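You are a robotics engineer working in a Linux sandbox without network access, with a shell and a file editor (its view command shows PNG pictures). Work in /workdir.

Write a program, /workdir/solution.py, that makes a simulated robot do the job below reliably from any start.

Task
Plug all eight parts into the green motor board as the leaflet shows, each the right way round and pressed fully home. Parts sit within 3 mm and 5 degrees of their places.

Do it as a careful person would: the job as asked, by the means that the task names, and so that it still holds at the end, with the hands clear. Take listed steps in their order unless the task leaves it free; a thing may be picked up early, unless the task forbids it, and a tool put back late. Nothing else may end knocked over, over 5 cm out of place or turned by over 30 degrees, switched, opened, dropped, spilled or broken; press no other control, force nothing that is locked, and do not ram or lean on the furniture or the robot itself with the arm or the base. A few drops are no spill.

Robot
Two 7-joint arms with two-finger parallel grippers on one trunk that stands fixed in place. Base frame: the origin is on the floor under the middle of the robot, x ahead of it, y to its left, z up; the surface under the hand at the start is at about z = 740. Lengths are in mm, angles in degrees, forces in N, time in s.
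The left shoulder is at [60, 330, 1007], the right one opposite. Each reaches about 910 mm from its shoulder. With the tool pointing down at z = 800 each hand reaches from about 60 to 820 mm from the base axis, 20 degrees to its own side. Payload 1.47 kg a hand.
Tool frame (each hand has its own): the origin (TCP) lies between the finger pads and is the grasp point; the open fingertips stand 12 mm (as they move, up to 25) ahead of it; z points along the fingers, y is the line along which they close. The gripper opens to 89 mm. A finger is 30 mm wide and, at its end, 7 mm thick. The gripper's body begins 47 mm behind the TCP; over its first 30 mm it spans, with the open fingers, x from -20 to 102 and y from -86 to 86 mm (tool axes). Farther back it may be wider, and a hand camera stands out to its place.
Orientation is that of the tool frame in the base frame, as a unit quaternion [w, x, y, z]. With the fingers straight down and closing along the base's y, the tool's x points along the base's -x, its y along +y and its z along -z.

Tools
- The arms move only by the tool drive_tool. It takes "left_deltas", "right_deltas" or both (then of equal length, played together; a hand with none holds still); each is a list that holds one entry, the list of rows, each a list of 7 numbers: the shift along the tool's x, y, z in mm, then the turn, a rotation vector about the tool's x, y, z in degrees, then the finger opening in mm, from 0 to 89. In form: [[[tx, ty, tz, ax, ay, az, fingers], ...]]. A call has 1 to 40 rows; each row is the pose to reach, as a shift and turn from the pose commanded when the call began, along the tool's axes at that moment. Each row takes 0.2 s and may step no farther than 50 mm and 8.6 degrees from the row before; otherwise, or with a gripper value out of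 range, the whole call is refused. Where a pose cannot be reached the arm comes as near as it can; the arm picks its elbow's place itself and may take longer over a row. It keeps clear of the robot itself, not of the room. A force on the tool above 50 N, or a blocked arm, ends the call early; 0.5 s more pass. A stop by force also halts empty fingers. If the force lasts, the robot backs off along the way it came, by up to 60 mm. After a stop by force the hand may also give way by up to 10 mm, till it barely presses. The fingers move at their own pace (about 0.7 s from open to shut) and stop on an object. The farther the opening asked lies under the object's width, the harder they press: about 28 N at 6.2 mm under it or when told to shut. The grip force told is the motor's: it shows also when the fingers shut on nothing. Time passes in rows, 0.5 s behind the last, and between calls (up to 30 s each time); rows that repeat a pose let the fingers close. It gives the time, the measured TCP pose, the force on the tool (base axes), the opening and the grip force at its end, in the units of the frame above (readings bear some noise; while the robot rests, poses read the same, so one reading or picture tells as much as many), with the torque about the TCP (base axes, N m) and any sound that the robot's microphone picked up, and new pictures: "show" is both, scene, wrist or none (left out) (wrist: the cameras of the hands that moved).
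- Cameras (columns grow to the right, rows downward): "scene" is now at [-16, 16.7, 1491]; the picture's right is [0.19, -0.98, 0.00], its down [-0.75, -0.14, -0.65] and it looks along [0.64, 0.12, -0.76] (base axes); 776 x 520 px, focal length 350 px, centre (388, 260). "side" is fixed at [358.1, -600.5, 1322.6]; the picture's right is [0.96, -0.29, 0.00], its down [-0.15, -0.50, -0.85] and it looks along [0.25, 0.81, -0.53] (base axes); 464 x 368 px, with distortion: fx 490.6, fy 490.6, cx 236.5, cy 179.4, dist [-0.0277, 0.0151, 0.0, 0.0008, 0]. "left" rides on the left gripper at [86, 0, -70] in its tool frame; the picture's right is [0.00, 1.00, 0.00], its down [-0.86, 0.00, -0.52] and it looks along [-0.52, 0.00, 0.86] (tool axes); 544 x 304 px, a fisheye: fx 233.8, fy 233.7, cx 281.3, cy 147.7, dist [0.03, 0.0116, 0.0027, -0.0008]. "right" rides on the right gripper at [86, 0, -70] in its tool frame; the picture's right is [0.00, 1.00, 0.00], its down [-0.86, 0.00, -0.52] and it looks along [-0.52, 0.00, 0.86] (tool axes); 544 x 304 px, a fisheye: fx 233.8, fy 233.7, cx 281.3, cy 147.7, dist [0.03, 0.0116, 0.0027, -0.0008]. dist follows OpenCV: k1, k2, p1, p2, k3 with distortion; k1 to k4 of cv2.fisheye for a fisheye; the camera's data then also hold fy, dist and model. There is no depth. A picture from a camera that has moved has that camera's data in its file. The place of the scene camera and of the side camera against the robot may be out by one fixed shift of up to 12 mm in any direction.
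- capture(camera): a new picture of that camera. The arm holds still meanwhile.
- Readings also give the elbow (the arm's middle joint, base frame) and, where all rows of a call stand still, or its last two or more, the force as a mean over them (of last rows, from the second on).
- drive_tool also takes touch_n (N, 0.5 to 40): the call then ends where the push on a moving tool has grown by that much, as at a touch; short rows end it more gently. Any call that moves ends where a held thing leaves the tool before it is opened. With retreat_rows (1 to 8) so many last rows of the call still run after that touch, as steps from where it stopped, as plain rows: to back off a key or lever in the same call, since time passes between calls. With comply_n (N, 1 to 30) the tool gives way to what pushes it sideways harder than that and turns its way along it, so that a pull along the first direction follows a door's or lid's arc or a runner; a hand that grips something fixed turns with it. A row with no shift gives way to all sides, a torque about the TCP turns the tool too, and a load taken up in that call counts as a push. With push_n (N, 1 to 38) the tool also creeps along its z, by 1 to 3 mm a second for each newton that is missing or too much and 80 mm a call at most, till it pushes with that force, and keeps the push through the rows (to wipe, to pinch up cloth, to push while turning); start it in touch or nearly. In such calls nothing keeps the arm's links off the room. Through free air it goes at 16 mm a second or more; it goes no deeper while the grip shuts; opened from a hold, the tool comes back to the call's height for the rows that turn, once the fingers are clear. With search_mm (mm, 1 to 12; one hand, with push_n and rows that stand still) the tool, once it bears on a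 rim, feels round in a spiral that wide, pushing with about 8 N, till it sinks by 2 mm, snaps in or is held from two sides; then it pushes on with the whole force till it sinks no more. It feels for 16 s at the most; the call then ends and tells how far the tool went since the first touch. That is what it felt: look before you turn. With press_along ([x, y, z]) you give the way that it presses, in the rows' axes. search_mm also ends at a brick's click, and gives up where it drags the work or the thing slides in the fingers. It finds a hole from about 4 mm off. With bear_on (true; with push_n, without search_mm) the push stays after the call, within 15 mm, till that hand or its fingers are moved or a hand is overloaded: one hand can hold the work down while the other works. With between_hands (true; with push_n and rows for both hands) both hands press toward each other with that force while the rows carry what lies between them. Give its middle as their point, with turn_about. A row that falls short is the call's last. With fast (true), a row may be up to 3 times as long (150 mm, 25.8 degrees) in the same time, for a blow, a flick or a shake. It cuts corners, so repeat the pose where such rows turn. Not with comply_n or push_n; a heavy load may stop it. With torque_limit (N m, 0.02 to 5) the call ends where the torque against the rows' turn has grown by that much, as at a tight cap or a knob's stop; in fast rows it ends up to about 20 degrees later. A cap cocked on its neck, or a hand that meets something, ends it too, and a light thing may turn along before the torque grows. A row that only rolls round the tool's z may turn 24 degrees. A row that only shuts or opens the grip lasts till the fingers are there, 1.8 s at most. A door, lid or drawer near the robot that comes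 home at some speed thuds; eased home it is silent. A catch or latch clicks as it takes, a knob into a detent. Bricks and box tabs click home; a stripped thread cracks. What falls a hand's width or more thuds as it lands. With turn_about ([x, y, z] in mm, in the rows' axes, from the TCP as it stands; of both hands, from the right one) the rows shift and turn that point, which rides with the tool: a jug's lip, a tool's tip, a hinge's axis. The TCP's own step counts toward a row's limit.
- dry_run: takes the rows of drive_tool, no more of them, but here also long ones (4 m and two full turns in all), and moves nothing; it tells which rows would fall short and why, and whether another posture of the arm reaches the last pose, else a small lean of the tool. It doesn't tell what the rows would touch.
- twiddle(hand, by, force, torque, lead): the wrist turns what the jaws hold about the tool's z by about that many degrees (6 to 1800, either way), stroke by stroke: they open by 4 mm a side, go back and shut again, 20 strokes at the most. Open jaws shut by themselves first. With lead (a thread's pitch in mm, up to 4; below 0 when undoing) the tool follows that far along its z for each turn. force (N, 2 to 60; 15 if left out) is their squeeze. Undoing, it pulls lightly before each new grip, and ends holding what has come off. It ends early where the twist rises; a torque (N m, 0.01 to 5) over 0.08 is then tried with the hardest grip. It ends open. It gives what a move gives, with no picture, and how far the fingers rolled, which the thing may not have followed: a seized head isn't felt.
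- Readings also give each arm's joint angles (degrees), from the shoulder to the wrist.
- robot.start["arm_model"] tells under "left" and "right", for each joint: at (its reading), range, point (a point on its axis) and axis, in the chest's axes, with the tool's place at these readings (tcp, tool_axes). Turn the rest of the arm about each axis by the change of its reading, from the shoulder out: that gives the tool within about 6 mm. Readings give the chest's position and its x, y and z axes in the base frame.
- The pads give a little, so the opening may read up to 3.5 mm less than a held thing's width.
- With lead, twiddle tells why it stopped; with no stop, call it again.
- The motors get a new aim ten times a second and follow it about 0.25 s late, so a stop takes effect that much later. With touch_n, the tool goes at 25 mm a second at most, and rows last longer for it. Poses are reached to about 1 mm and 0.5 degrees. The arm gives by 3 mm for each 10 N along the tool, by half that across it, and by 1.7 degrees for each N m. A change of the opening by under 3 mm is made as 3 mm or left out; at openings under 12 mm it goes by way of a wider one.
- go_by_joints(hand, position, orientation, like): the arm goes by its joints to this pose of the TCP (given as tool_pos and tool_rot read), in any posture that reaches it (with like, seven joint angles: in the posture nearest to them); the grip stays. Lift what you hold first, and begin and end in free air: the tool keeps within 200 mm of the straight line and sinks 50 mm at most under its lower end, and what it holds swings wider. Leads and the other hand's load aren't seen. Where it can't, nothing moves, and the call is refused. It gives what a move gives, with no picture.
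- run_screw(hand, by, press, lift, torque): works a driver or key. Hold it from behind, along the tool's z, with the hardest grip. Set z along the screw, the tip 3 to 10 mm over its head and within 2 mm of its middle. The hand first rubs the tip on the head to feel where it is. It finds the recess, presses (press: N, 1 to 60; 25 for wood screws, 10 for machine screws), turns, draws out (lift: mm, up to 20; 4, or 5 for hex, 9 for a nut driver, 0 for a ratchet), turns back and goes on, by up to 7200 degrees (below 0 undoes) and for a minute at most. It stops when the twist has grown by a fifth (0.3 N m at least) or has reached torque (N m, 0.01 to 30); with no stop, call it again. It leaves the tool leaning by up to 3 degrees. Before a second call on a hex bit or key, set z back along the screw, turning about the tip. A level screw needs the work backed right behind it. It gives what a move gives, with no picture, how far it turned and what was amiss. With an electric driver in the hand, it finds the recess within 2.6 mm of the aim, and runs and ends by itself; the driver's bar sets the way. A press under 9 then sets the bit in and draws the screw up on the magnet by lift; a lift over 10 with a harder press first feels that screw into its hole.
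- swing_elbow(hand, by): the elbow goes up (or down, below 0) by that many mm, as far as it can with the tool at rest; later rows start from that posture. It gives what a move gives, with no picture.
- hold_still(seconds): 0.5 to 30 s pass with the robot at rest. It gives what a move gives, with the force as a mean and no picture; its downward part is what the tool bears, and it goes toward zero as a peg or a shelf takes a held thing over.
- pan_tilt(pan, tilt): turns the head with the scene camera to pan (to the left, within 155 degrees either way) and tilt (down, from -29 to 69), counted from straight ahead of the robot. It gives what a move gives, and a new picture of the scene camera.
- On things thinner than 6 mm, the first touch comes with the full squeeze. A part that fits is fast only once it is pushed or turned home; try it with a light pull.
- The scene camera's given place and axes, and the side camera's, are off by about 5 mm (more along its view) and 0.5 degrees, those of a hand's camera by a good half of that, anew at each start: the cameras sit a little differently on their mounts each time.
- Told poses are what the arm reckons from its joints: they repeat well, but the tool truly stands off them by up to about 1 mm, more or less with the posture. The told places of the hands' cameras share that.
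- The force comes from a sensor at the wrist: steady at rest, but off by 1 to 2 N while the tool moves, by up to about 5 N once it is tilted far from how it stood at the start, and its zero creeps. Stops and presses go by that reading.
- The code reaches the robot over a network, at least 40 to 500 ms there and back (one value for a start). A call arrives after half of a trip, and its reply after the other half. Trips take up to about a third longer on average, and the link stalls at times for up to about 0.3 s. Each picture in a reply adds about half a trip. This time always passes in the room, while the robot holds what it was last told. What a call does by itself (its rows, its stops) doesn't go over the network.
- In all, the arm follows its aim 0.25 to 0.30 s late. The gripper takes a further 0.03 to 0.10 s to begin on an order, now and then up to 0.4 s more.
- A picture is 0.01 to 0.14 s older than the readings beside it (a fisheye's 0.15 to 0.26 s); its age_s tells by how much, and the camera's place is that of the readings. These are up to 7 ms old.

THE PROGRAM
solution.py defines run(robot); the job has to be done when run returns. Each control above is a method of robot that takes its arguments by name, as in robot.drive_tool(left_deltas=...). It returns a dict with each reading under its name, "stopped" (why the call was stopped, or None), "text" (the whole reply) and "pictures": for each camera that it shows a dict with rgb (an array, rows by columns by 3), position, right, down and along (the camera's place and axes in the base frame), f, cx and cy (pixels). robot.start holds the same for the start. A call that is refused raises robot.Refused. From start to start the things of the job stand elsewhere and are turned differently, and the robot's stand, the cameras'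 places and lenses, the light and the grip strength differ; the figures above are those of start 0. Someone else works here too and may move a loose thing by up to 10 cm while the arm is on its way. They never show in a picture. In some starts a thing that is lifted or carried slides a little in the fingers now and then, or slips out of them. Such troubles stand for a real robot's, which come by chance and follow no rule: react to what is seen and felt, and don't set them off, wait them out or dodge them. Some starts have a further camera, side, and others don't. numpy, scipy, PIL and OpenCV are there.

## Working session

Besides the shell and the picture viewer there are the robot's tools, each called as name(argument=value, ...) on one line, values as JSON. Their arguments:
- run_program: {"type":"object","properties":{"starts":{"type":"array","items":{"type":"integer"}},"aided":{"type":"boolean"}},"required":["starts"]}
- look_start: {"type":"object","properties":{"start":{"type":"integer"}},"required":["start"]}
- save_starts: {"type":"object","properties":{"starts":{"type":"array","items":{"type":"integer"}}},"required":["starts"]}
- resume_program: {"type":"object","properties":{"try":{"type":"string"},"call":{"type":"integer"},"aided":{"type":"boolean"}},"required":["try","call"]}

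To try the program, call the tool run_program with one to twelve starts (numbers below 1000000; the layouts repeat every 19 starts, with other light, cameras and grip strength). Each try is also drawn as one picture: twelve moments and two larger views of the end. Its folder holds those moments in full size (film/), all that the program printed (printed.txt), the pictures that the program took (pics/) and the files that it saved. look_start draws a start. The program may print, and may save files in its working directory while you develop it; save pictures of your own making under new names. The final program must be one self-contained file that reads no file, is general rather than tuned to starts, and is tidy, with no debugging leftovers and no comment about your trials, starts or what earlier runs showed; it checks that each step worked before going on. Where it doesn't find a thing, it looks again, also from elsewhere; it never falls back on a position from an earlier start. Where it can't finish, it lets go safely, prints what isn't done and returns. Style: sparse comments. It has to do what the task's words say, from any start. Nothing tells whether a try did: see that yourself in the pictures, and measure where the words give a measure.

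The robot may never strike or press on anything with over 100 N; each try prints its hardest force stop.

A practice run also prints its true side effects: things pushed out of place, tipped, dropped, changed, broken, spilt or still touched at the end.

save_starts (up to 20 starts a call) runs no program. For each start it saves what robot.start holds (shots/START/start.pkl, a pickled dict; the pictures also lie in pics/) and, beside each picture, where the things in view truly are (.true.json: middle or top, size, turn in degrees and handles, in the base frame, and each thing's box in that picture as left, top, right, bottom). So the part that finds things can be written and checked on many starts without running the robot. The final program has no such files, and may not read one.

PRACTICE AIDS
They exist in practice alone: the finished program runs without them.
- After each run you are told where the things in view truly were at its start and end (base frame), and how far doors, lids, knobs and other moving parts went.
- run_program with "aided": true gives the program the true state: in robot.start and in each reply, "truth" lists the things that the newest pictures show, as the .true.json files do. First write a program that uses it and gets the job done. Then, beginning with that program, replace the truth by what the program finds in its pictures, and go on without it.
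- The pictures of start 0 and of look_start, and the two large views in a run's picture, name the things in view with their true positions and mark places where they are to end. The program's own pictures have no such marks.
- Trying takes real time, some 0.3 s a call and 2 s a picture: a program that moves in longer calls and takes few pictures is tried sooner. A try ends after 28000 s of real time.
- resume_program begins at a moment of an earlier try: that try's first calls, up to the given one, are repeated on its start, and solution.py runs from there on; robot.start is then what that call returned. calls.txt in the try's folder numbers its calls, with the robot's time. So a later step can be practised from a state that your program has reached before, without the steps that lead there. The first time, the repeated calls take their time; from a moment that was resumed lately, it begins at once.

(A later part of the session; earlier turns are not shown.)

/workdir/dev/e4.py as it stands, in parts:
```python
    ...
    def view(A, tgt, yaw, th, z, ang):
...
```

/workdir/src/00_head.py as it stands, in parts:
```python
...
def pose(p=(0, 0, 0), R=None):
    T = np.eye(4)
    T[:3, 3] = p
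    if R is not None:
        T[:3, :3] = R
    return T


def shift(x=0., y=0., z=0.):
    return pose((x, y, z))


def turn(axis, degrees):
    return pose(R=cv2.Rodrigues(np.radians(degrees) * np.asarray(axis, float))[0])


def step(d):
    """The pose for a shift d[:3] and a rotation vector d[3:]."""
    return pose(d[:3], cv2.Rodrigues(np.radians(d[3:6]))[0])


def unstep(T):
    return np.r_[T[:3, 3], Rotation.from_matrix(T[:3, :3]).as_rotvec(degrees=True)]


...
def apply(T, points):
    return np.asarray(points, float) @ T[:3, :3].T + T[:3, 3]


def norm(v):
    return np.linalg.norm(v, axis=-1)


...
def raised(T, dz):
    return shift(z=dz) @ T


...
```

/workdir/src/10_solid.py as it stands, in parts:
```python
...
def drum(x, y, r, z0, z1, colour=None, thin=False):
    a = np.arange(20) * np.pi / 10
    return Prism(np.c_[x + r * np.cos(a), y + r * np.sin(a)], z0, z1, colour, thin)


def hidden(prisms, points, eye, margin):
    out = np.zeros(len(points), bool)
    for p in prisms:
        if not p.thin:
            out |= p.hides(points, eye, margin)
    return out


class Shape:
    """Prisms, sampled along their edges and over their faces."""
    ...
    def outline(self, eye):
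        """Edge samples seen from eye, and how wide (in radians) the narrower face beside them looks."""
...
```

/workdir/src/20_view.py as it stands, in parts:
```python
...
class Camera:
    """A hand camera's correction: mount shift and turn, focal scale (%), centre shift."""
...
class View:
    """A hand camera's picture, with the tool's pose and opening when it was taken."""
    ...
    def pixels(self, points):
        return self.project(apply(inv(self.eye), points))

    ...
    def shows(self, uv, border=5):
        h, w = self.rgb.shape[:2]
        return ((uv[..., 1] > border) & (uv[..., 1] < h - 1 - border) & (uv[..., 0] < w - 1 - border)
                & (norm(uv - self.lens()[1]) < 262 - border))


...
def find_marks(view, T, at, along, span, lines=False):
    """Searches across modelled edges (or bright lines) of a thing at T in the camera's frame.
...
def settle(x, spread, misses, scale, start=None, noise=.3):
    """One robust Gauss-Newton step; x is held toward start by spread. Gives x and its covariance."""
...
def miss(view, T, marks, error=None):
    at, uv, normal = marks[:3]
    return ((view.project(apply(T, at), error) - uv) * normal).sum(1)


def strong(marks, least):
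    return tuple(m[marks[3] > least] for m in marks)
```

View /workdir/v/a.png

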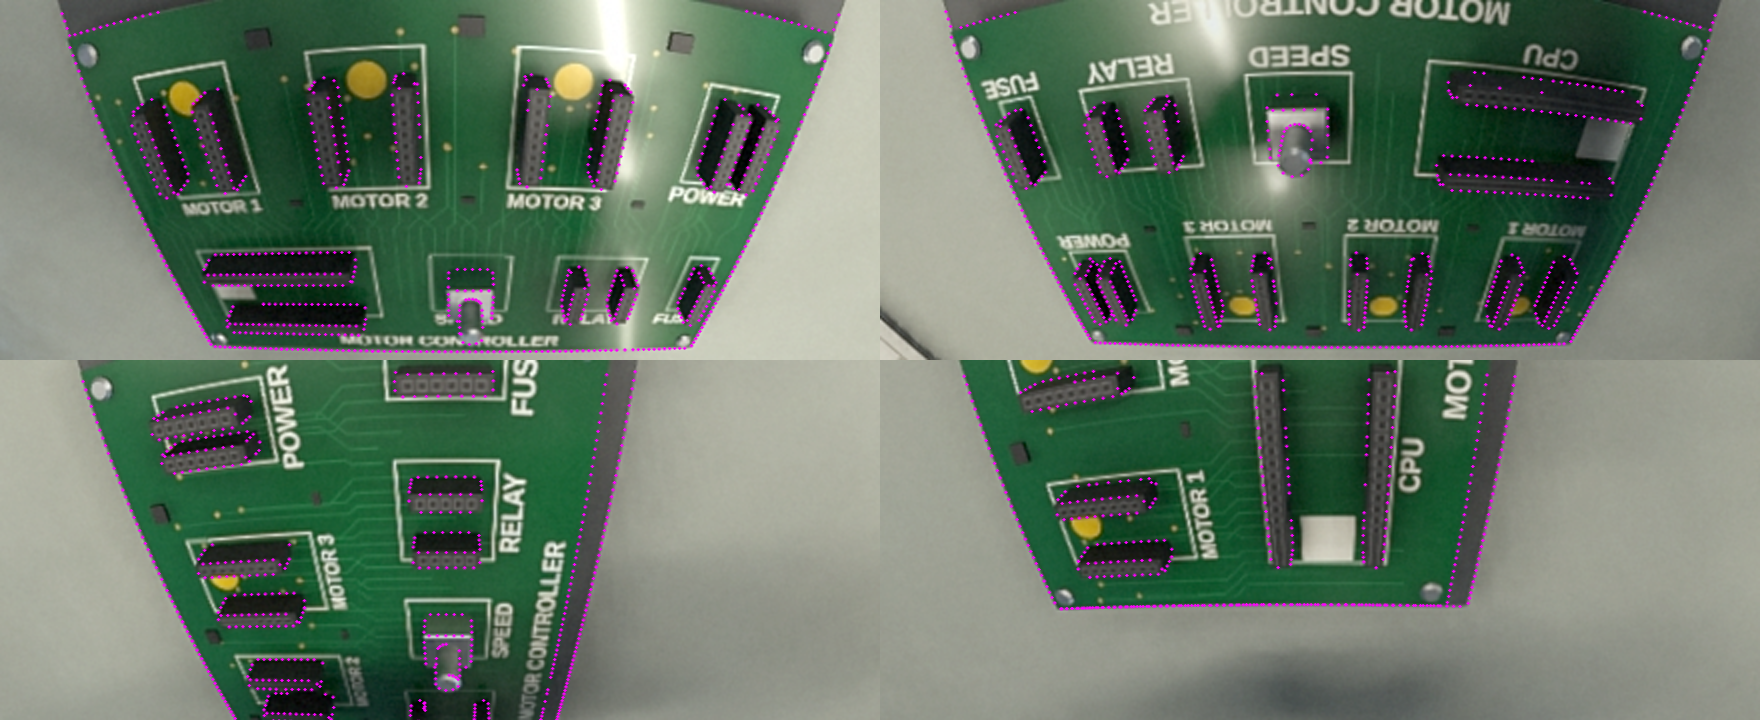

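View /workdir/v/b.png

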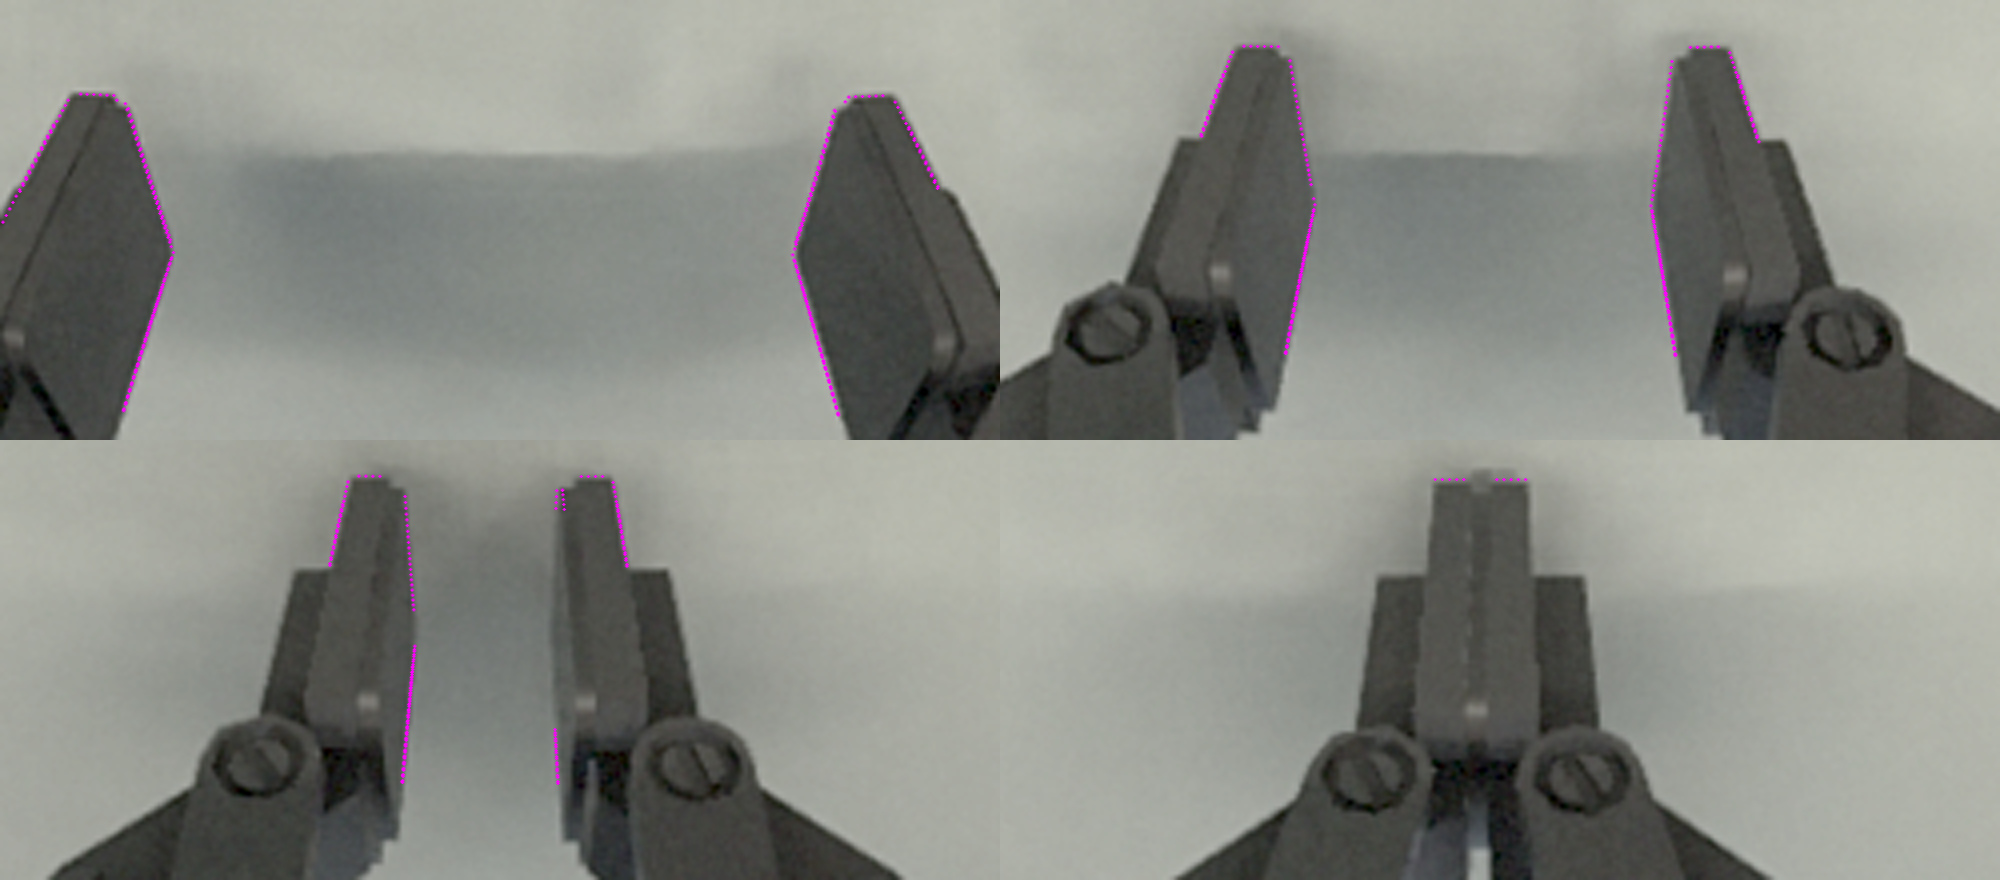

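```bash
cd /workdir; cat > src/15_models.py <<'EOF'

# ---------------------------------------------------------------- the things

TABLE = 740.
PCB_HIGH, FOAM_HIGH, HEADER, PIN = 17.6, 12., 8.5, 6.


def pin_rows(apart, count, axis, z1):
    spots = [(k * apart, (i - (count - 1) / 2) * 2.54) for k in (-1, 1) for i in range(count)]
    return np.array([(b, a) if axis == 0 else (a, b) for a, b in spots]), z1


class Kind:
    """A part; its frame lies at the middle of its foot, turned as on the board."""

    def __init__(self, name, colour, prisms, order=2, pins=None, rim=HEADER, depth=PIN):
        self.name, self.colour, self.prisms, self.order = name, colour, prisms, order
        self.pins, self.rim, self.depth = pins, rim, depth
        self.shape = Shape(prisms)
        self.height = max(p.z1 for p in prisms)
        self.middle = np.array([0, 0, self.height * .6])


CPU = Kind('processor module', 'blue', [
    box(0, 0, 47.8, 23.8, 8.5, 10, 'blue'), box(-18.5, 0, 12.8, 11.9, 10, 20.4, 'grey'),
    box(6, 0, 20, 15, 10, 12.4, 'grey')], 1)
DRIVER = Kind('motor driver', 'purple', [
    box(0, 0, 19.9, 29.9, 8.5, 10, 'purple'), box(0, -4, 12.9, 13.9, 10, 22.3, 'grey'),
    drum(0, 10, 4, 10, 17, 'yellow')], 1)
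RELAY = Kind('relay', 'orange', [box(0, 0, 21.6, 17.6, 7.6, 29.3, 'orange')])
FUSE = Kind('fuse', 'red', [box(0, 0, 5.6, 18.8, 19, 20.5, 'red'), box(0, 0, 4.8, 18.4, 7, 19, 'red')])
PLUG = Kind('terminal plug', 'green', [box(0, 0, 14.8, 21.8, 6.1, 20.5, 'green')])
KNOB = Kind('speed knob', 'black', [drum(0, 0, 9.3, 0, 15.8, 'black'), drum(0, 0, 6.6, 16.6, 16.8, 'grey')],
            0, rim=19., depth=10.)

# The leaflet's steps, with each socket's place on the board.
SOCKETS = [(CPU, -46, -24), (DRIVER, -58, 25), (DRIVER, -16, 25), (DRIVER, 26, 25),
           (RELAY, 42, -24), (FUSE, 73, -24), (PLUG, 66, 25), (KNOB, 6, -24)]
OUTLINES = [(-46, -24, 51.6, 27.6), (-58, 25, 23.6, 33.6), (-16, 25, 23.6, 33.6), (26, 25, 23.6, 33.6),
            (42, -24, 25.6, 21.6), (73, -24, 9.6, 22.6), (66, 25, 18.6, 25.6), (6, -24, 21.6, 21.6)]
FITTINGS = ([box(x + k * 8.2, 25, 4.05, 22.1, 0, 8.25) for x in (-58, -16, 26) for k in (-1, 1)]
            + [box(66 + k * 4, 25, 4.05, 19.6, 0, 8.25) for k in (-1, 1)]
            + [box(-46, -24 + k * 10.2, 42.4, 4.05, 0, 8.25) for k in (-1, 1)]
            + [box(42 + k * 7, -24, 4.05, 14.5, 0, 8.25) for k in (-1, 1)]
            + [box(73, -24, 4.05, 17.1, 0, 8.25), box(6, -24, 12, 12, 0, 8), drum(6, -24, 3, 8, 18.5)])
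PCB = box(0, 0, 169.9, 109.9, -1.6, 0)
BOARD = Shape(FITTINGS + [PCB], 2.5)


def printed_lines():
    rows = []
    for x, y, w, d in OUTLINES:
        for k in (-.5, .5):
            rows += [(x + k * w, y + t, 0, 0, 1, 0) for t in np.arange(2 - d / 2, d / 2 - 1.9, 1.5)]
            rows += [(x + t, y + k * d, 0, 1, 0, 0) for t in np.arange(2 - w / 2, w / 2 - 1.9, 1.5)]
    return np.hsplit(np.array(rows), 2)


LINE_AT, LINE_ALONG = printed_lines()


def tip_reach(opening):
    """How far the fingertips stand ahead of the TCP."""
    return np.sqrt(55 ** 2 - ((opening - 17) / 2) ** 2) - 29.4


def fingers(opening):
    t, w = tip_reach(opening), opening / 2
    return [p for k in (-1, 1) for p in (
        box(0, k * (w + 3.5), 30, 7, t - 40, t - .8), box(0, k * (w + 9.5), 17, 5, t - 40, t - 5),
        box(0, k * (w + 12), 30, 22, t - 75, t - 38))]


def in_sight(view, points, others=(), margin=.6):
    """Which of these points (base frame) neither the gripper nor the (prisms, pose) pairs hide."""
    eye, ok = view.eye[:3, 3], np.ones(len(points), bool)
    palm = box(0, 0, 42, 110, -90, -47)
    for prisms, T in [(fingers(view.opening) + [palm], view.tool), *others]:
        back = inv(T)
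        ok &= ~hidden(prisms, apply(back, points), apply(back, eye), margin)
    return ok

EOF
cat > src/30_track.py <<'EOF'

# ---------------------------------------------------------------- fitting models to pictures

def edge_marks(shape, view, T, span, others=(), margin=.6):
    i, width = shape.outline(apply(inv(T), view.eye[:3, 3]))
    i = i[width * view.data['f'] > 3.5]
    i = i[in_sight(view, apply(T, shape.at[i]), others, margin)]
    return find_marks(view, inv(view.eye) @ T, shape.at[i], shape.along[i], span)


def line_marks(view, T, span, others=()):
    i = in_sight(view, apply(T, LINE_AT), [(FITTINGS, T), *others])
    i &= view.shows(view.pixels(apply(T, LINE_AT)))
    return find_marks(view, inv(view.eye) @ T, LINE_AT[i], LINE_ALONG[i], span, lines=True)


class Fit:
    """A pose refined on marks(view, pose, span); it may move by spread in the given frame."""

    def __init__(self, marks, views, T, frame, spread, spans=(5, 3, 2, 1.5), least=8):
        x, rest = np.zeros(6), inv(frame) @ T
        eyes = [inv(v.eye) @ frame for v in views]

        def misses(x):
            moved = step(x) @ rest
            return np.concatenate([miss(v, e @ moved, m) for v, e, m in zip(views, eyes, good)])

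        for span in spans:
            found = [marks(v, frame @ step(x) @ rest, span) for v in views]
            good = [strong(m, least) for m in found]
            x, cov = settle(x, spread, misses, span * .6)
        self.pose, self.moved, self.doubt = frame @ step(x) @ rest, x, np.sqrt(np.diag(cov))
        self.count = int((np.abs(misses(x)) < .8).sum())
        self.support = self.count / max(1, sum(len(m[0]) for m in found))


def fit_board(views, T, others=(), spread=(4, 4, .6, .2, .2, 2), spans=(5, 3, 2, 1.5), at=(0, 0, 0)):
    return Fit(lambda v, T, span: line_marks(v, T, span, others), views, T, T @ pose(at), spread, spans, 6)


def fit_part(kind, views, T, axes, spread, others=(), spans=(5, 3, 2, 1.5), margin=.6):
    frame = pose(apply(T, kind.middle), axes)
    return Fit(lambda v, T, span: edge_marks(kind.shape, v, T, span, others, margin),
               views, T, frame, spread, spans)

EOF
cat > src/50_arm.py <<'EOF'

# ---------------------------------------------------------------- the arms

class Arm:
    def __init__(self, robot, side):
        self.robot, self.side, self.camera = robot, side, Camera()
        self.read(robot.start)
        self.aimed, self.grip = self.tool, 89.

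    def read(self, reply):
        w, x, y, z = reply[self.side + '_tool_rot']
        self.tool = pose(reply[self.side + '_tool_pos'], Rotation.from_quat([x, y, z, w]).as_matrix())
        self.force = np.array(reply.get(self.side + '_mean force', reply[self.side + '_wrist_force']))
        self.opening = reply[self.side + '_gripper_width']
        self.joints = np.array(reply[self.side + '_joint angles'])
        self.reply = reply

    def move(self, goal=None, grip=None, pace=25., rest=0, **how):
        """Goes straight to goal at pace mm a row; tells whether it got there without a stop."""
        start, goal = self.aimed, self.aimed if goal is None else goal
        self.grip = self.grip if grip is None else float(np.clip(grip, 0, 89))
        d = unstep(inv(start) @ goal)
        n = int(np.clip(np.ceil(max(norm(d[:3]) / pace, norm(d[3:]) / 7)), 1, 40 - rest))
        rows = [[*map(float, d * min(1, k / n)), self.grip] for k in range(1, n + rest + 1)]
        self.read(self.robot.drive_tool(**{self.side + '_deltas': [rows]}, **how))
        got = (inv(start) @ self.tool)[:3, 3]
        if self.reply['stopped'] and norm(d[:3]) > 0:
            goal = start @ step(d * np.clip(got @ d[:3] / (d[:3] @ d[:3]), 0, 1))
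        far, turned = gap(goal, self.tool)
        astray = far > 2.5 or turned > 1.5
        self.aimed = self.tool if astray else goal
        return not (astray or self.reply['stopped'])

    def look(self):
        self.move(rest=1, show='wrist')
        return View(self.reply['pictures'][self.side], self.tool, self.opening, self.camera)

    def jump(self, goal, like=None):
        x, y, z, w = Rotation.from_matrix(goal[:3, :3]).as_quat()
        how = {} if like is None else {'like': [float(a) for a in like]}
        self.read(self.robot.go_by_joints(hand=self.side, position=goal[:3, 3].tolist(),
                                          orientation=[w, x, y, z], **how))
        self.aimed = goal

EOF
cat > dev/mk.sh <<'EOF'
#!/bin/bash
# experiment build: core sources + one experiment file
cd /workdir; cat $(ls src/[0-5]*.py) "$@" > solution.py; python3 -m py_compile solution.py
EOF
chmod +x dev/mk.sh
cat > dev/e7.py <<'EOF'
import pickle
def run(robot):
    np.set_printoptions(precision=2, suppress=True)
    L, Rr = Arm(robot, 'left'), Arm(robot, 'right')
    L.camera = Camera(np.array([2.37, 0.89, -4.86, -0.15, 0.01, -0.02, 0.05, -1.08, -0.6]))
    Rr.move(aim([350, -400, 1000], 180))
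    B = shift(542.2, 212.2, 757.8) @ turn(Z, -15.24)
    log = []
    kind, sx, sy = SOCKETS[4]
    P = shift(600, -25, 752) @ turn(Z, -90)
    G = aim([0, 0, 12 + 25.5], 90)
    L.jump(raised(P @ G, 70))
    L.move(raised(P @ G, 35), 32, rest=3)
    v = L.look(); f = fit_part(kind, [v], P, np.eye(3), (3, 3, .5, .2, .2, 3)); print(f.moved, f.support); P = f.pose
    L.move(P @ G, pace=10)
    L.move(grip=0, rest=4)
    H = inv(L.tool) @ P
    L.move(raised(L.aimed, 50), pace=10)
    S = B @ shift(sx, sy, kind.rim)
    L.move(raised(S @ inv(H), 50))
    L.move(raised(S @ inv(H), 3), pace=10)
    def measure(tag):
        v = L.look(); log.append((tag, v.data, v.tool, v.opening))
        fp = fit_part(kind, [v], v.tool @ H, v.tool[:3, :3], (2, .5, .3, .5, 5, .5), margin=-.3)
        fb = fit_board([v], B, [(kind.prisms, fp.pose)], spread=(2, 2, 1, .3, .3, 1), at=(sx, sy, 0))
        rel = unstep(inv(fb.pose @ shift(sx, sy, kind.rim)) @ fp.pose)
        print('   ', tag, 'rel', rel, 'told', unstep(inv(S) @ v.tool @ H)[:3], 'hand', fp.moved[[0, 1, 2, 4]], round(fp.support, 2), fb.count, L.force)
        return rel
    for dx, dy in [(x, 0) for x in (-3, -2, -1.5, -1, -.5, 0, .5, 1, 1.5, 2, 3)] + [(0, y) for y in (-3, -2, -1.5, -1, -.5, .5, 1, 1.5, 2, 3)]:
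        print(dx, dy)
        L.move(S @ shift(dx, dy, 2.5) @ inv(H))
        measure('over')
        L.move(S @ shift(dx, dy, -9) @ inv(H), pace=.7, touch_n=3)
        measure('down')
        L.move(S @ shift(dx, dy, 2.5) @ inv(H), pace=3)
    pickle.dump(log, open('log.pkl', 'wb'))
EOF
dev/mk.sh dev/e7.py
```

```text
(no output)
```

run_program(starts=[17])

```text
start 17: the program ran to its end; ended at 154 s after 114 calls; force stops 0; side effects: mc relay is still touched; picture: runs/008_start17/film.png
truly, at the start (base frame, mm): motor board middle [543.0, 213.0, 759.0], turned -15.0 degrees; processor module middle [547.0, -37.0, 762.0], turned -90.0 degrees; motor driver middle [653.0, -25.0, 763.0], turned -90.0 degrees; motor driver middle [653.0, -80.0, 763.0], turned -90.0 degrees; motor driver middle [653.0, -135.0, 763.0], turned -90.0 degrees; relay middle [600.0, -25.0, 767.0], turned -90.0 degrees; fuse middle [600.0, -80.0, 762.0], turned -90.0 degrees; terminal plug middle [600.0, -135.0, 762.0], turned -90.0 degrees; speed knob middle [542.0, -107.0, 760.0], turned 17.0 degrees; module board middle [595.0, -80.0, 749.0], turned -90.0 degrees
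truly, at the end (base frame, mm): motor board middle [545.0, 212.0, 759.0], turned -15.0 degrees; processor module middle [547.0, -37.0, 762.0], turned -90.0 degrees; motor driver middle [653.0, -25.0, 763.0], turned -90.0 degrees; motor driver middle [653.0, -80.0, 763.0], turned -90.0 degrees; motor driver middle [653.0, -135.0, 763.0], turned -90.0 degrees; relay middle [577.0, 181.0, 782.0], turned -15.0 degrees; fuse middle [600.0, -80.0, 762.0], turned -90.0 degrees; terminal plug middle [600.0, -135.0, 762.0], turned -90.0 degrees; speed knob middle [542.0, -107.0, 760.0], turned 17.0 degrees; module board middle [595.0, -80.0, 749.0], turned -90.0 degrees; controller leaflet middle [872.0, 172.0, 873.0], turned -88.0 degrees
.  ]
0 -2
    over rel [-3.25 -4.07  0.32 -0.93  0.06 -0.09] told [-0.38 -2.32  2.58] hand [-1.65  0.17  1.31 -1.29] 0.86 288 [-0.27 -0.4  -0.05]
    down rel [-3.56 -2.86 -5.18 -1.12 -0.05  0.13] told [-0.33 -2.1  -4.22] hand [-0.59 -0.2   0.16 -1.43] 0.77 294 [-0.46 -0.26  0.36]
0 -1.5
    over rel [-3.34 -3.93  0.32 -1.26  0.43 -0.43] told [-0.5  -2.25  2.08] hand [-1.67  0.19  1.33 -1.3 ] 0.92 301 [-0.34 -0.1  -0.31]
    down rel [-3.61 -2.58 -4.85 -1.29 -0.12  0.19] told [-0.52 -2.16 -4.42] hand [-0.52 -0.24  0.09 -1.4 ] 0.81 285 [-0.24 -0.15  0.46]
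0 -1
    over rel [-3.55 -2.73  0.23 -1.13 -0.19 -0.04] told [-0.79 -1.19  2.08] hand [-1.56  0.18  1.21 -1.33] 0.82 278 [ 0.05 -0.4  -0.21]
    down rel [-3.55 -1.81 -5.21 -1.46 -0.32  0.23] told [-0.67 -0.85 -4.42] hand [-0.92 -0.01  0.54 -1.3 ] 0.73 289 [-0.26 -0.2   0.1 ]
0 -0.5
    over rel [-3.65 -2.34  0.75 -1.22  0.46 -0.38] told [-0.67 -0.85  2.38] hand [-1.6   0.27  1.25 -1.32] 0.91 293 [-0.03 -0.23 -0.11]
    down rel [-3.43 -1.42 -5.08 -1.36 -0.34  0.2 ] told [-0.58 -0.82 -4.32] hand [-0.53 -0.13  0.11 -1.37] 0.79 292 [-0.26 -0.06  0.24]
0 0.5
    over rel [-3.74 -1.2   0.33 -1.23  0.05 -0.19] told [-0.92  0.43  2.08] hand [-1.59  0.19  1.25 -1.29] 0.87 279 [-0.37 -0.33 -0.16]
    down rel [-3.66 -1.11 -6.18 -0.8   0.7  -0.58] told [-0.69 -0.02 -4.32] hand [-1.43  0.23  1.07 -1.19] 0.78 281 [-0.13 -0.16  0.27]
0 1
    over rel [-3.44 -0.68  0.46 -1.07 -0.07 -0.12] told [-0.66  0.61  2.08] hand [-1.38  0.25  1.02 -1.3 ] 0.8 301 [-0.38  0.06 -0.15]
    down rel [-3.71 -0.46 -5.43 -0.93 -0.5   0.2 ] told [-0.87  0.24 -4.42] hand [-0.71 -0.11  0.3  -1.31] 0.72 276 [-0.33 -0.03  0.28]
0 1.5
    over rel [-3.5  -0.65  1.   -1.24  0.12 -0.1 ] told [-0.8   0.77  2.68] hand [-1.43  0.39  1.08 -1.23] 0.89 293 [-0.24  0.08 -0.3 ]
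    down rel [-3.46  0.46 -5.47 -1.11 -0.04  0.09] told [-0.37  1.1  -4.32] hand [-0.81 -0.17  0.4  -1.29] 0.68 280 [-0.41 -0.04  0.05]
0 2
    over rel [-3.04 -0.25  0.42 -1.27 -0.26 -0.02] told [-0.52  1.26  1.98] hand [-1.56  0.37  1.18 -1.26] 0.89 282 [-0.21 -0.2  -0.28]
    down rel [-4.05  1.27 -5.25 -1.25  0.2   0.01] told [-0.73  1.62 -4.52] hand [-0.6  -0.32  0.13 -1.47] 0.77 269 [-0.37 -0.03  0.34]
0 3
    over rel [-3.98  1.02  0.17 -0.83  0.09 -0.19] told [-1.14  2.76  2.18] hand [-1.71  0.2   1.32 -1.26] 0.89 271 [-0.11 -0.04 -0.24]
    down rel [-3.51  2.37 -5.11 -1.39 -0.24  0.33] told [-0.39  3.06 -4.32] hand [-0.6  -0.28  0.12 -1.5 ] 0.76 273 [-0.49 -0.07  0.25]
```

```bash
cd /workdir; cat $(ls -d runs/* | tail -1)/printed.txt
```

```text
[ 0.19 -1.02  1.97  0.19 -0.31 -1.1 ] 0.8181818181818182
-3 0
    over rel [ 0.05 -1.4   1.16 -1.31 -1.38  0.07] told [-0.82  0.23  2.98] hand [-1.77  0.35  1.37 -1.3 ] 0.84 296 [ 3.03 -0.99 -0.36]
    down rel [ 0.03 -1.87 -0.11 -1.07 -0.78 -0.29] told [-0.92  0.08  2.17] hand [-1.92  0.3   1.54 -1.23] 0.92 292 [ 4.13 -0.96 -1.59]
-2 0
    over rel [-0.13 -1.65  1.25 -1.05 -0.58 -0.09] told [-1.74  0.    2.98] hand [-1.69  0.39  1.3  -1.27] 0.88 281 [-0.36 -0.12 -0.36]
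    down rel [ 0.09 -1.94 -0.39 -0.87 -0.72  0.09] told [-1.37 -0.21  1.88] hand [-1.79  0.3   1.39 -1.32] 0.9 302 [ 0.48 -0.02  0.33]
-1.5 0
    over rel [ 0.09 -1.3   1.06 -1.27 -0.48  0.06] told [-1.4   0.29  2.97] hand [-1.74  0.29  1.35 -1.29] 0.92 304 [ 1.51 -0.34 -0.25]
    down rel [ 0.18 -1.43 -0.06 -1.4  -0.61 -0.  ] told [-1.3  -0.08  1.58] hand [-1.58  0.38  1.16 -1.38] 0.85 285 [ 0.11 -0.06  0.06]
-1 0
    over rel [ 0.05 -1.75 -0.15 -0.85 -0.61  0.08] told [-1.25 -0.28  1.98] hand [-1.66  0.24  1.25 -1.28] 0.86 301 [-0.13 -0.13 -1.53]
    down rel [ 0.06 -1.59 -0.09 -1.14 -0.5  -0.11] told [-1.25 -0.28  1.68] hand [-1.64  0.29  1.24 -1.34] 0.85 300 [ 0.03  0.03 -1.07]
-0.5 0
    over rel [ 0.19 -1.66  0.52 -1.13 -0.33  0.02] told [-1.2  -0.3   2.48] hand [-1.65  0.34  1.24 -1.28] 0.9 281 [-2.74  0.1   0.6 ]
    down rel [ 0.04 -1.31 -1.03 -1.11 -0.37  0.05] told [-1.21  0.36  0.88] hand [-1.7   0.3   1.28 -1.36] 0.84 296 [-0.86  0.15 -1.34]
0 0
    over rel [ 0.16 -1.82  0.73 -1.27 -0.42 -0.08] told [-0.65  0.04  2.37] hand [-1.71  0.32  1.34 -1.3 ] 0.87 288 [0.75 0.02 0.95]
    down rel [ 0.23 -2.1  -0.67 -0.85 -0.58  0.07] told [-0.71 -0.34  1.68] hand [-1.84  0.34  1.5  -1.23] 0.86 303 [ 0.21 -0.17 -0.18]
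0.5 0
    over rel [ 1.3  -1.44  1.71 -1.19 -0.94  0.34] told [0.27 0.24 3.38] hand [-1.71  0.33  1.36 -1.25] 0.9 289 [-0.31  0.02 -0.03]
    down rel [ 0.37 -1.17  0.69 -0.89 -0.38 -0.08] told [-0.11  0.14  2.38] hand [-1.43  0.45  1.09 -1.27] 0.83 295 [-0.63  0.13 -0.7 ]
1 0
    over rel [-0.16 -1.19  0.67 -0.92  0.49 -0.56] told [-0.07  0.12  2.38] hand [-1.46  0.14  1.12 -1.29] 0.84 296 [-2.74 -0.01  0.6 ]
    down rel [ 0.42 -1.   -0.26 -1.04  0.02  0.11] told [-0.11  0.32  1.78] hand [-1.37  0.44  1.02 -1.27] 0.85 304 [-2.75  0.64  0.37]
1.5 0
    over rel [-0.02 -1.01 -0.24 -1.01  0.44 -0.24] told [-0.11  0.32  1.78] hand [-1.41  0.12  1.05 -1.24] 0.82 299 [-2.75  0.87 -1.11]
    down rel [-0.21 -1.24 -0.48 -1.08  0.79 -0.45] told [-0.12  0.3   1.78] hand [-1.59  0.1   1.24 -1.3 ] 0.91 309 [-3.95  1.01  1.  ]
2 0
    over rel [ 0.1  -0.86 -0.02 -1.25 -0.03  0.12] told [-0.12  0.31  1.78] hand [-1.22  0.1   0.86 -1.31] 0.71 305 [-4.85  1.09 -0.16]
    down rel [-0.09 -0.93 -0.43 -0.92  0.59 -0.34] told [-0.12  0.33  1.68] hand [-1.27  0.05  0.91 -1.22] 0.78 286 [-3.99  1.24  1.09]
3 0
    over rel [ 0.38 -1.   -0.42 -0.96  0.15  0.15] told [-0.13  0.34  1.68] hand [-1.35  0.37  1.   -1.24] 0.86 282 [-4.68  1.1  -0.15]
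    down rel [ 0.12 -1.13 -0.56 -1.19  0.41  0.04] told [-0.14  0.33  1.68] hand [-1.45  0.17  1.09 -1.29] 0.83 284 [-5.57  1.19  1.89]
0 -3
    over rel [ 0.66 -4.2   0.9  -1.27 -1.26 -0.62] told [ 3.21 -2.74  2.48] hand [-1.47  0.28  1.09 -1.28] 0.87 292 [-0.09 -0.15 -0.17]
    down rel [-0.18 -5.06 -0.14 -1.44 -0.53 -0.27] told [ 2.74 -3.76  1.48] hand [-1.4   0.24  1.06 -1.28] 0.8 296 [-0.14 -0.26  0.  ]
0 -2
    over rel [-3.25 -4.07  0.32 -0.93  0.06 -0.09] told [-0.38 -2.32  2.58] hand [-1.65  0.17  1.31 -1.29] 0.86 288 [-0.27 -0.4  -0.05]
    down rel [-3.56 -2.86 -5.18 -1.12 -0.05  0.13] told [-0.33 -2.1  -4.22] hand [-0.59 -0.2   0.16 -1.43] 0.77 294 [-0.46 -0.26  0.36]
0 -1.5
    over rel [-3.34 -3.93  0.32 -1.26  0.43 -0.43] told [-0.5  -2.25  2.08] hand [-1.67  0.19  1.33 -1.3 ] 0.92 301 [-0.34 -0.1  -0.31]
    down rel [-3.61 -2.58 -4.85 -1.29 -0.12  0.19] told [-0.52 -2.16 -4.42] hand [-0.52 -0.24  0.09 -1.4 ] 0.81 285 [-0.24 -0.15  0.46]
0 -1
    over rel [-3.55 -2.73  0.23 -1.13 -0.19 -0.04] told [-0.79 -1.19  2.08] hand [-1.56  0.18  1.21 -1.33] 0.82 278 [ 0.05 -0.4  -0.21]
    down rel [-3.55 -1.81 -5.21 -1.46 -0.32  0.23] told [-0.67 -0.85 -4.42] hand [-0.92 -0.01  0.54 -1.3 ] 0.73 289 [-0.26 -0.2   0.1 ]
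0 -0.5
    over rel [-3.65 -2.34  0.75 -1.22  0.46 -0.38] told [-0.67 -0.85  2.38] hand [-1.6   0.27  1.25 -1.32] 0.91 293 [-0.03 -0.23 -0.11]
    down rel [-3.43 -1.42 -5.08 -1.36 -0.34  0.2 ] told [-0.58 -0.82 -4.32] hand [-0.53 -0.13  0.11 -1.37] 0.79 292 [-0.26 -0.06  0.24]
0 0.5
    over rel [-3.74 -1.2   0.33 -1.23  0.05 -0.19] told [-0.92  0.43  2.08] hand [-1.59  0.19  1.25 -1.29] 0.87 279 [-0.37 -0.33 -0.16]
    down rel [-3.66 -1.11 -6.18 -0.8   0.7  -0.58] told [-0.69 -0.02 -4.32] hand [-1.43  0.23  1.07 -1.19] 0.78 281 [-0.13 -0.16  0.27]
0 1
    over rel [-3.44 -0.68  0.46 -1.07 -0.07 -0.12] told [-0.66  0.61  2.08] hand [-1.38  0.25  1.02 -1.3 ] 0.8 301 [-0.38  0.06 -0.15]
    down rel [-3.71 -0.46 -5.43 -0.93 -0.5   0.2 ] told [-0.87  0.24 -4.42] hand [-0.71 -0.11  0.3  -1.31] 0.72 276 [-0.33 -0.03  0.28]
0 1.5
    over rel [-3.5  -0.65  1.   -1.24  0.12 -0.1 ] told [-0.8   0.77  2.68] hand [-1.43  0.39  1.08 -1.23] 0.89 293 [-0.24  0.08 -0.3 ]
    down rel [-3.46  0.46 -5.47 -1.11 -0.04  0.09] told [-0.37  1.1  -4.32] hand [-0.81 -0.17  0.4  -1.29] 0.68 280 [-0.41 -0.04  0.05]
0 2
    over rel [-3.04 -0.25  0.42 -1.27 -0.26 -0.02] told [-0.52  1.26  1.98] hand [-1.56  0.37  1.18 -1.26] 0.89 282 [-0.21 -0.2  -0.28]
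    down rel [-4.05  1.27 -5.25 -1.25  0.2   0.01] told [-0.73  1.62 -4.52] hand [-0.6  -0.32  0.13 -1.47] 0.77 269 [-0.37 -0.03  0.34]
0 3
    over rel [-3.98  1.02  0.17 -0.83  0.09 -0.19] told [-1.14  2.76  2.18] hand [-1.71  0.2   1.32 -1.26] 0.89 271 [-0.11 -0.04 -0.24]
    down rel [-3.51  2.37 -5.11 -1.39 -0.24  0.33] told [-0.39  3.06 -4.32] hand [-0.6  -0.28  0.12 -1.5 ] 0.76 273 [-0.49 -0.07  0.25]
```

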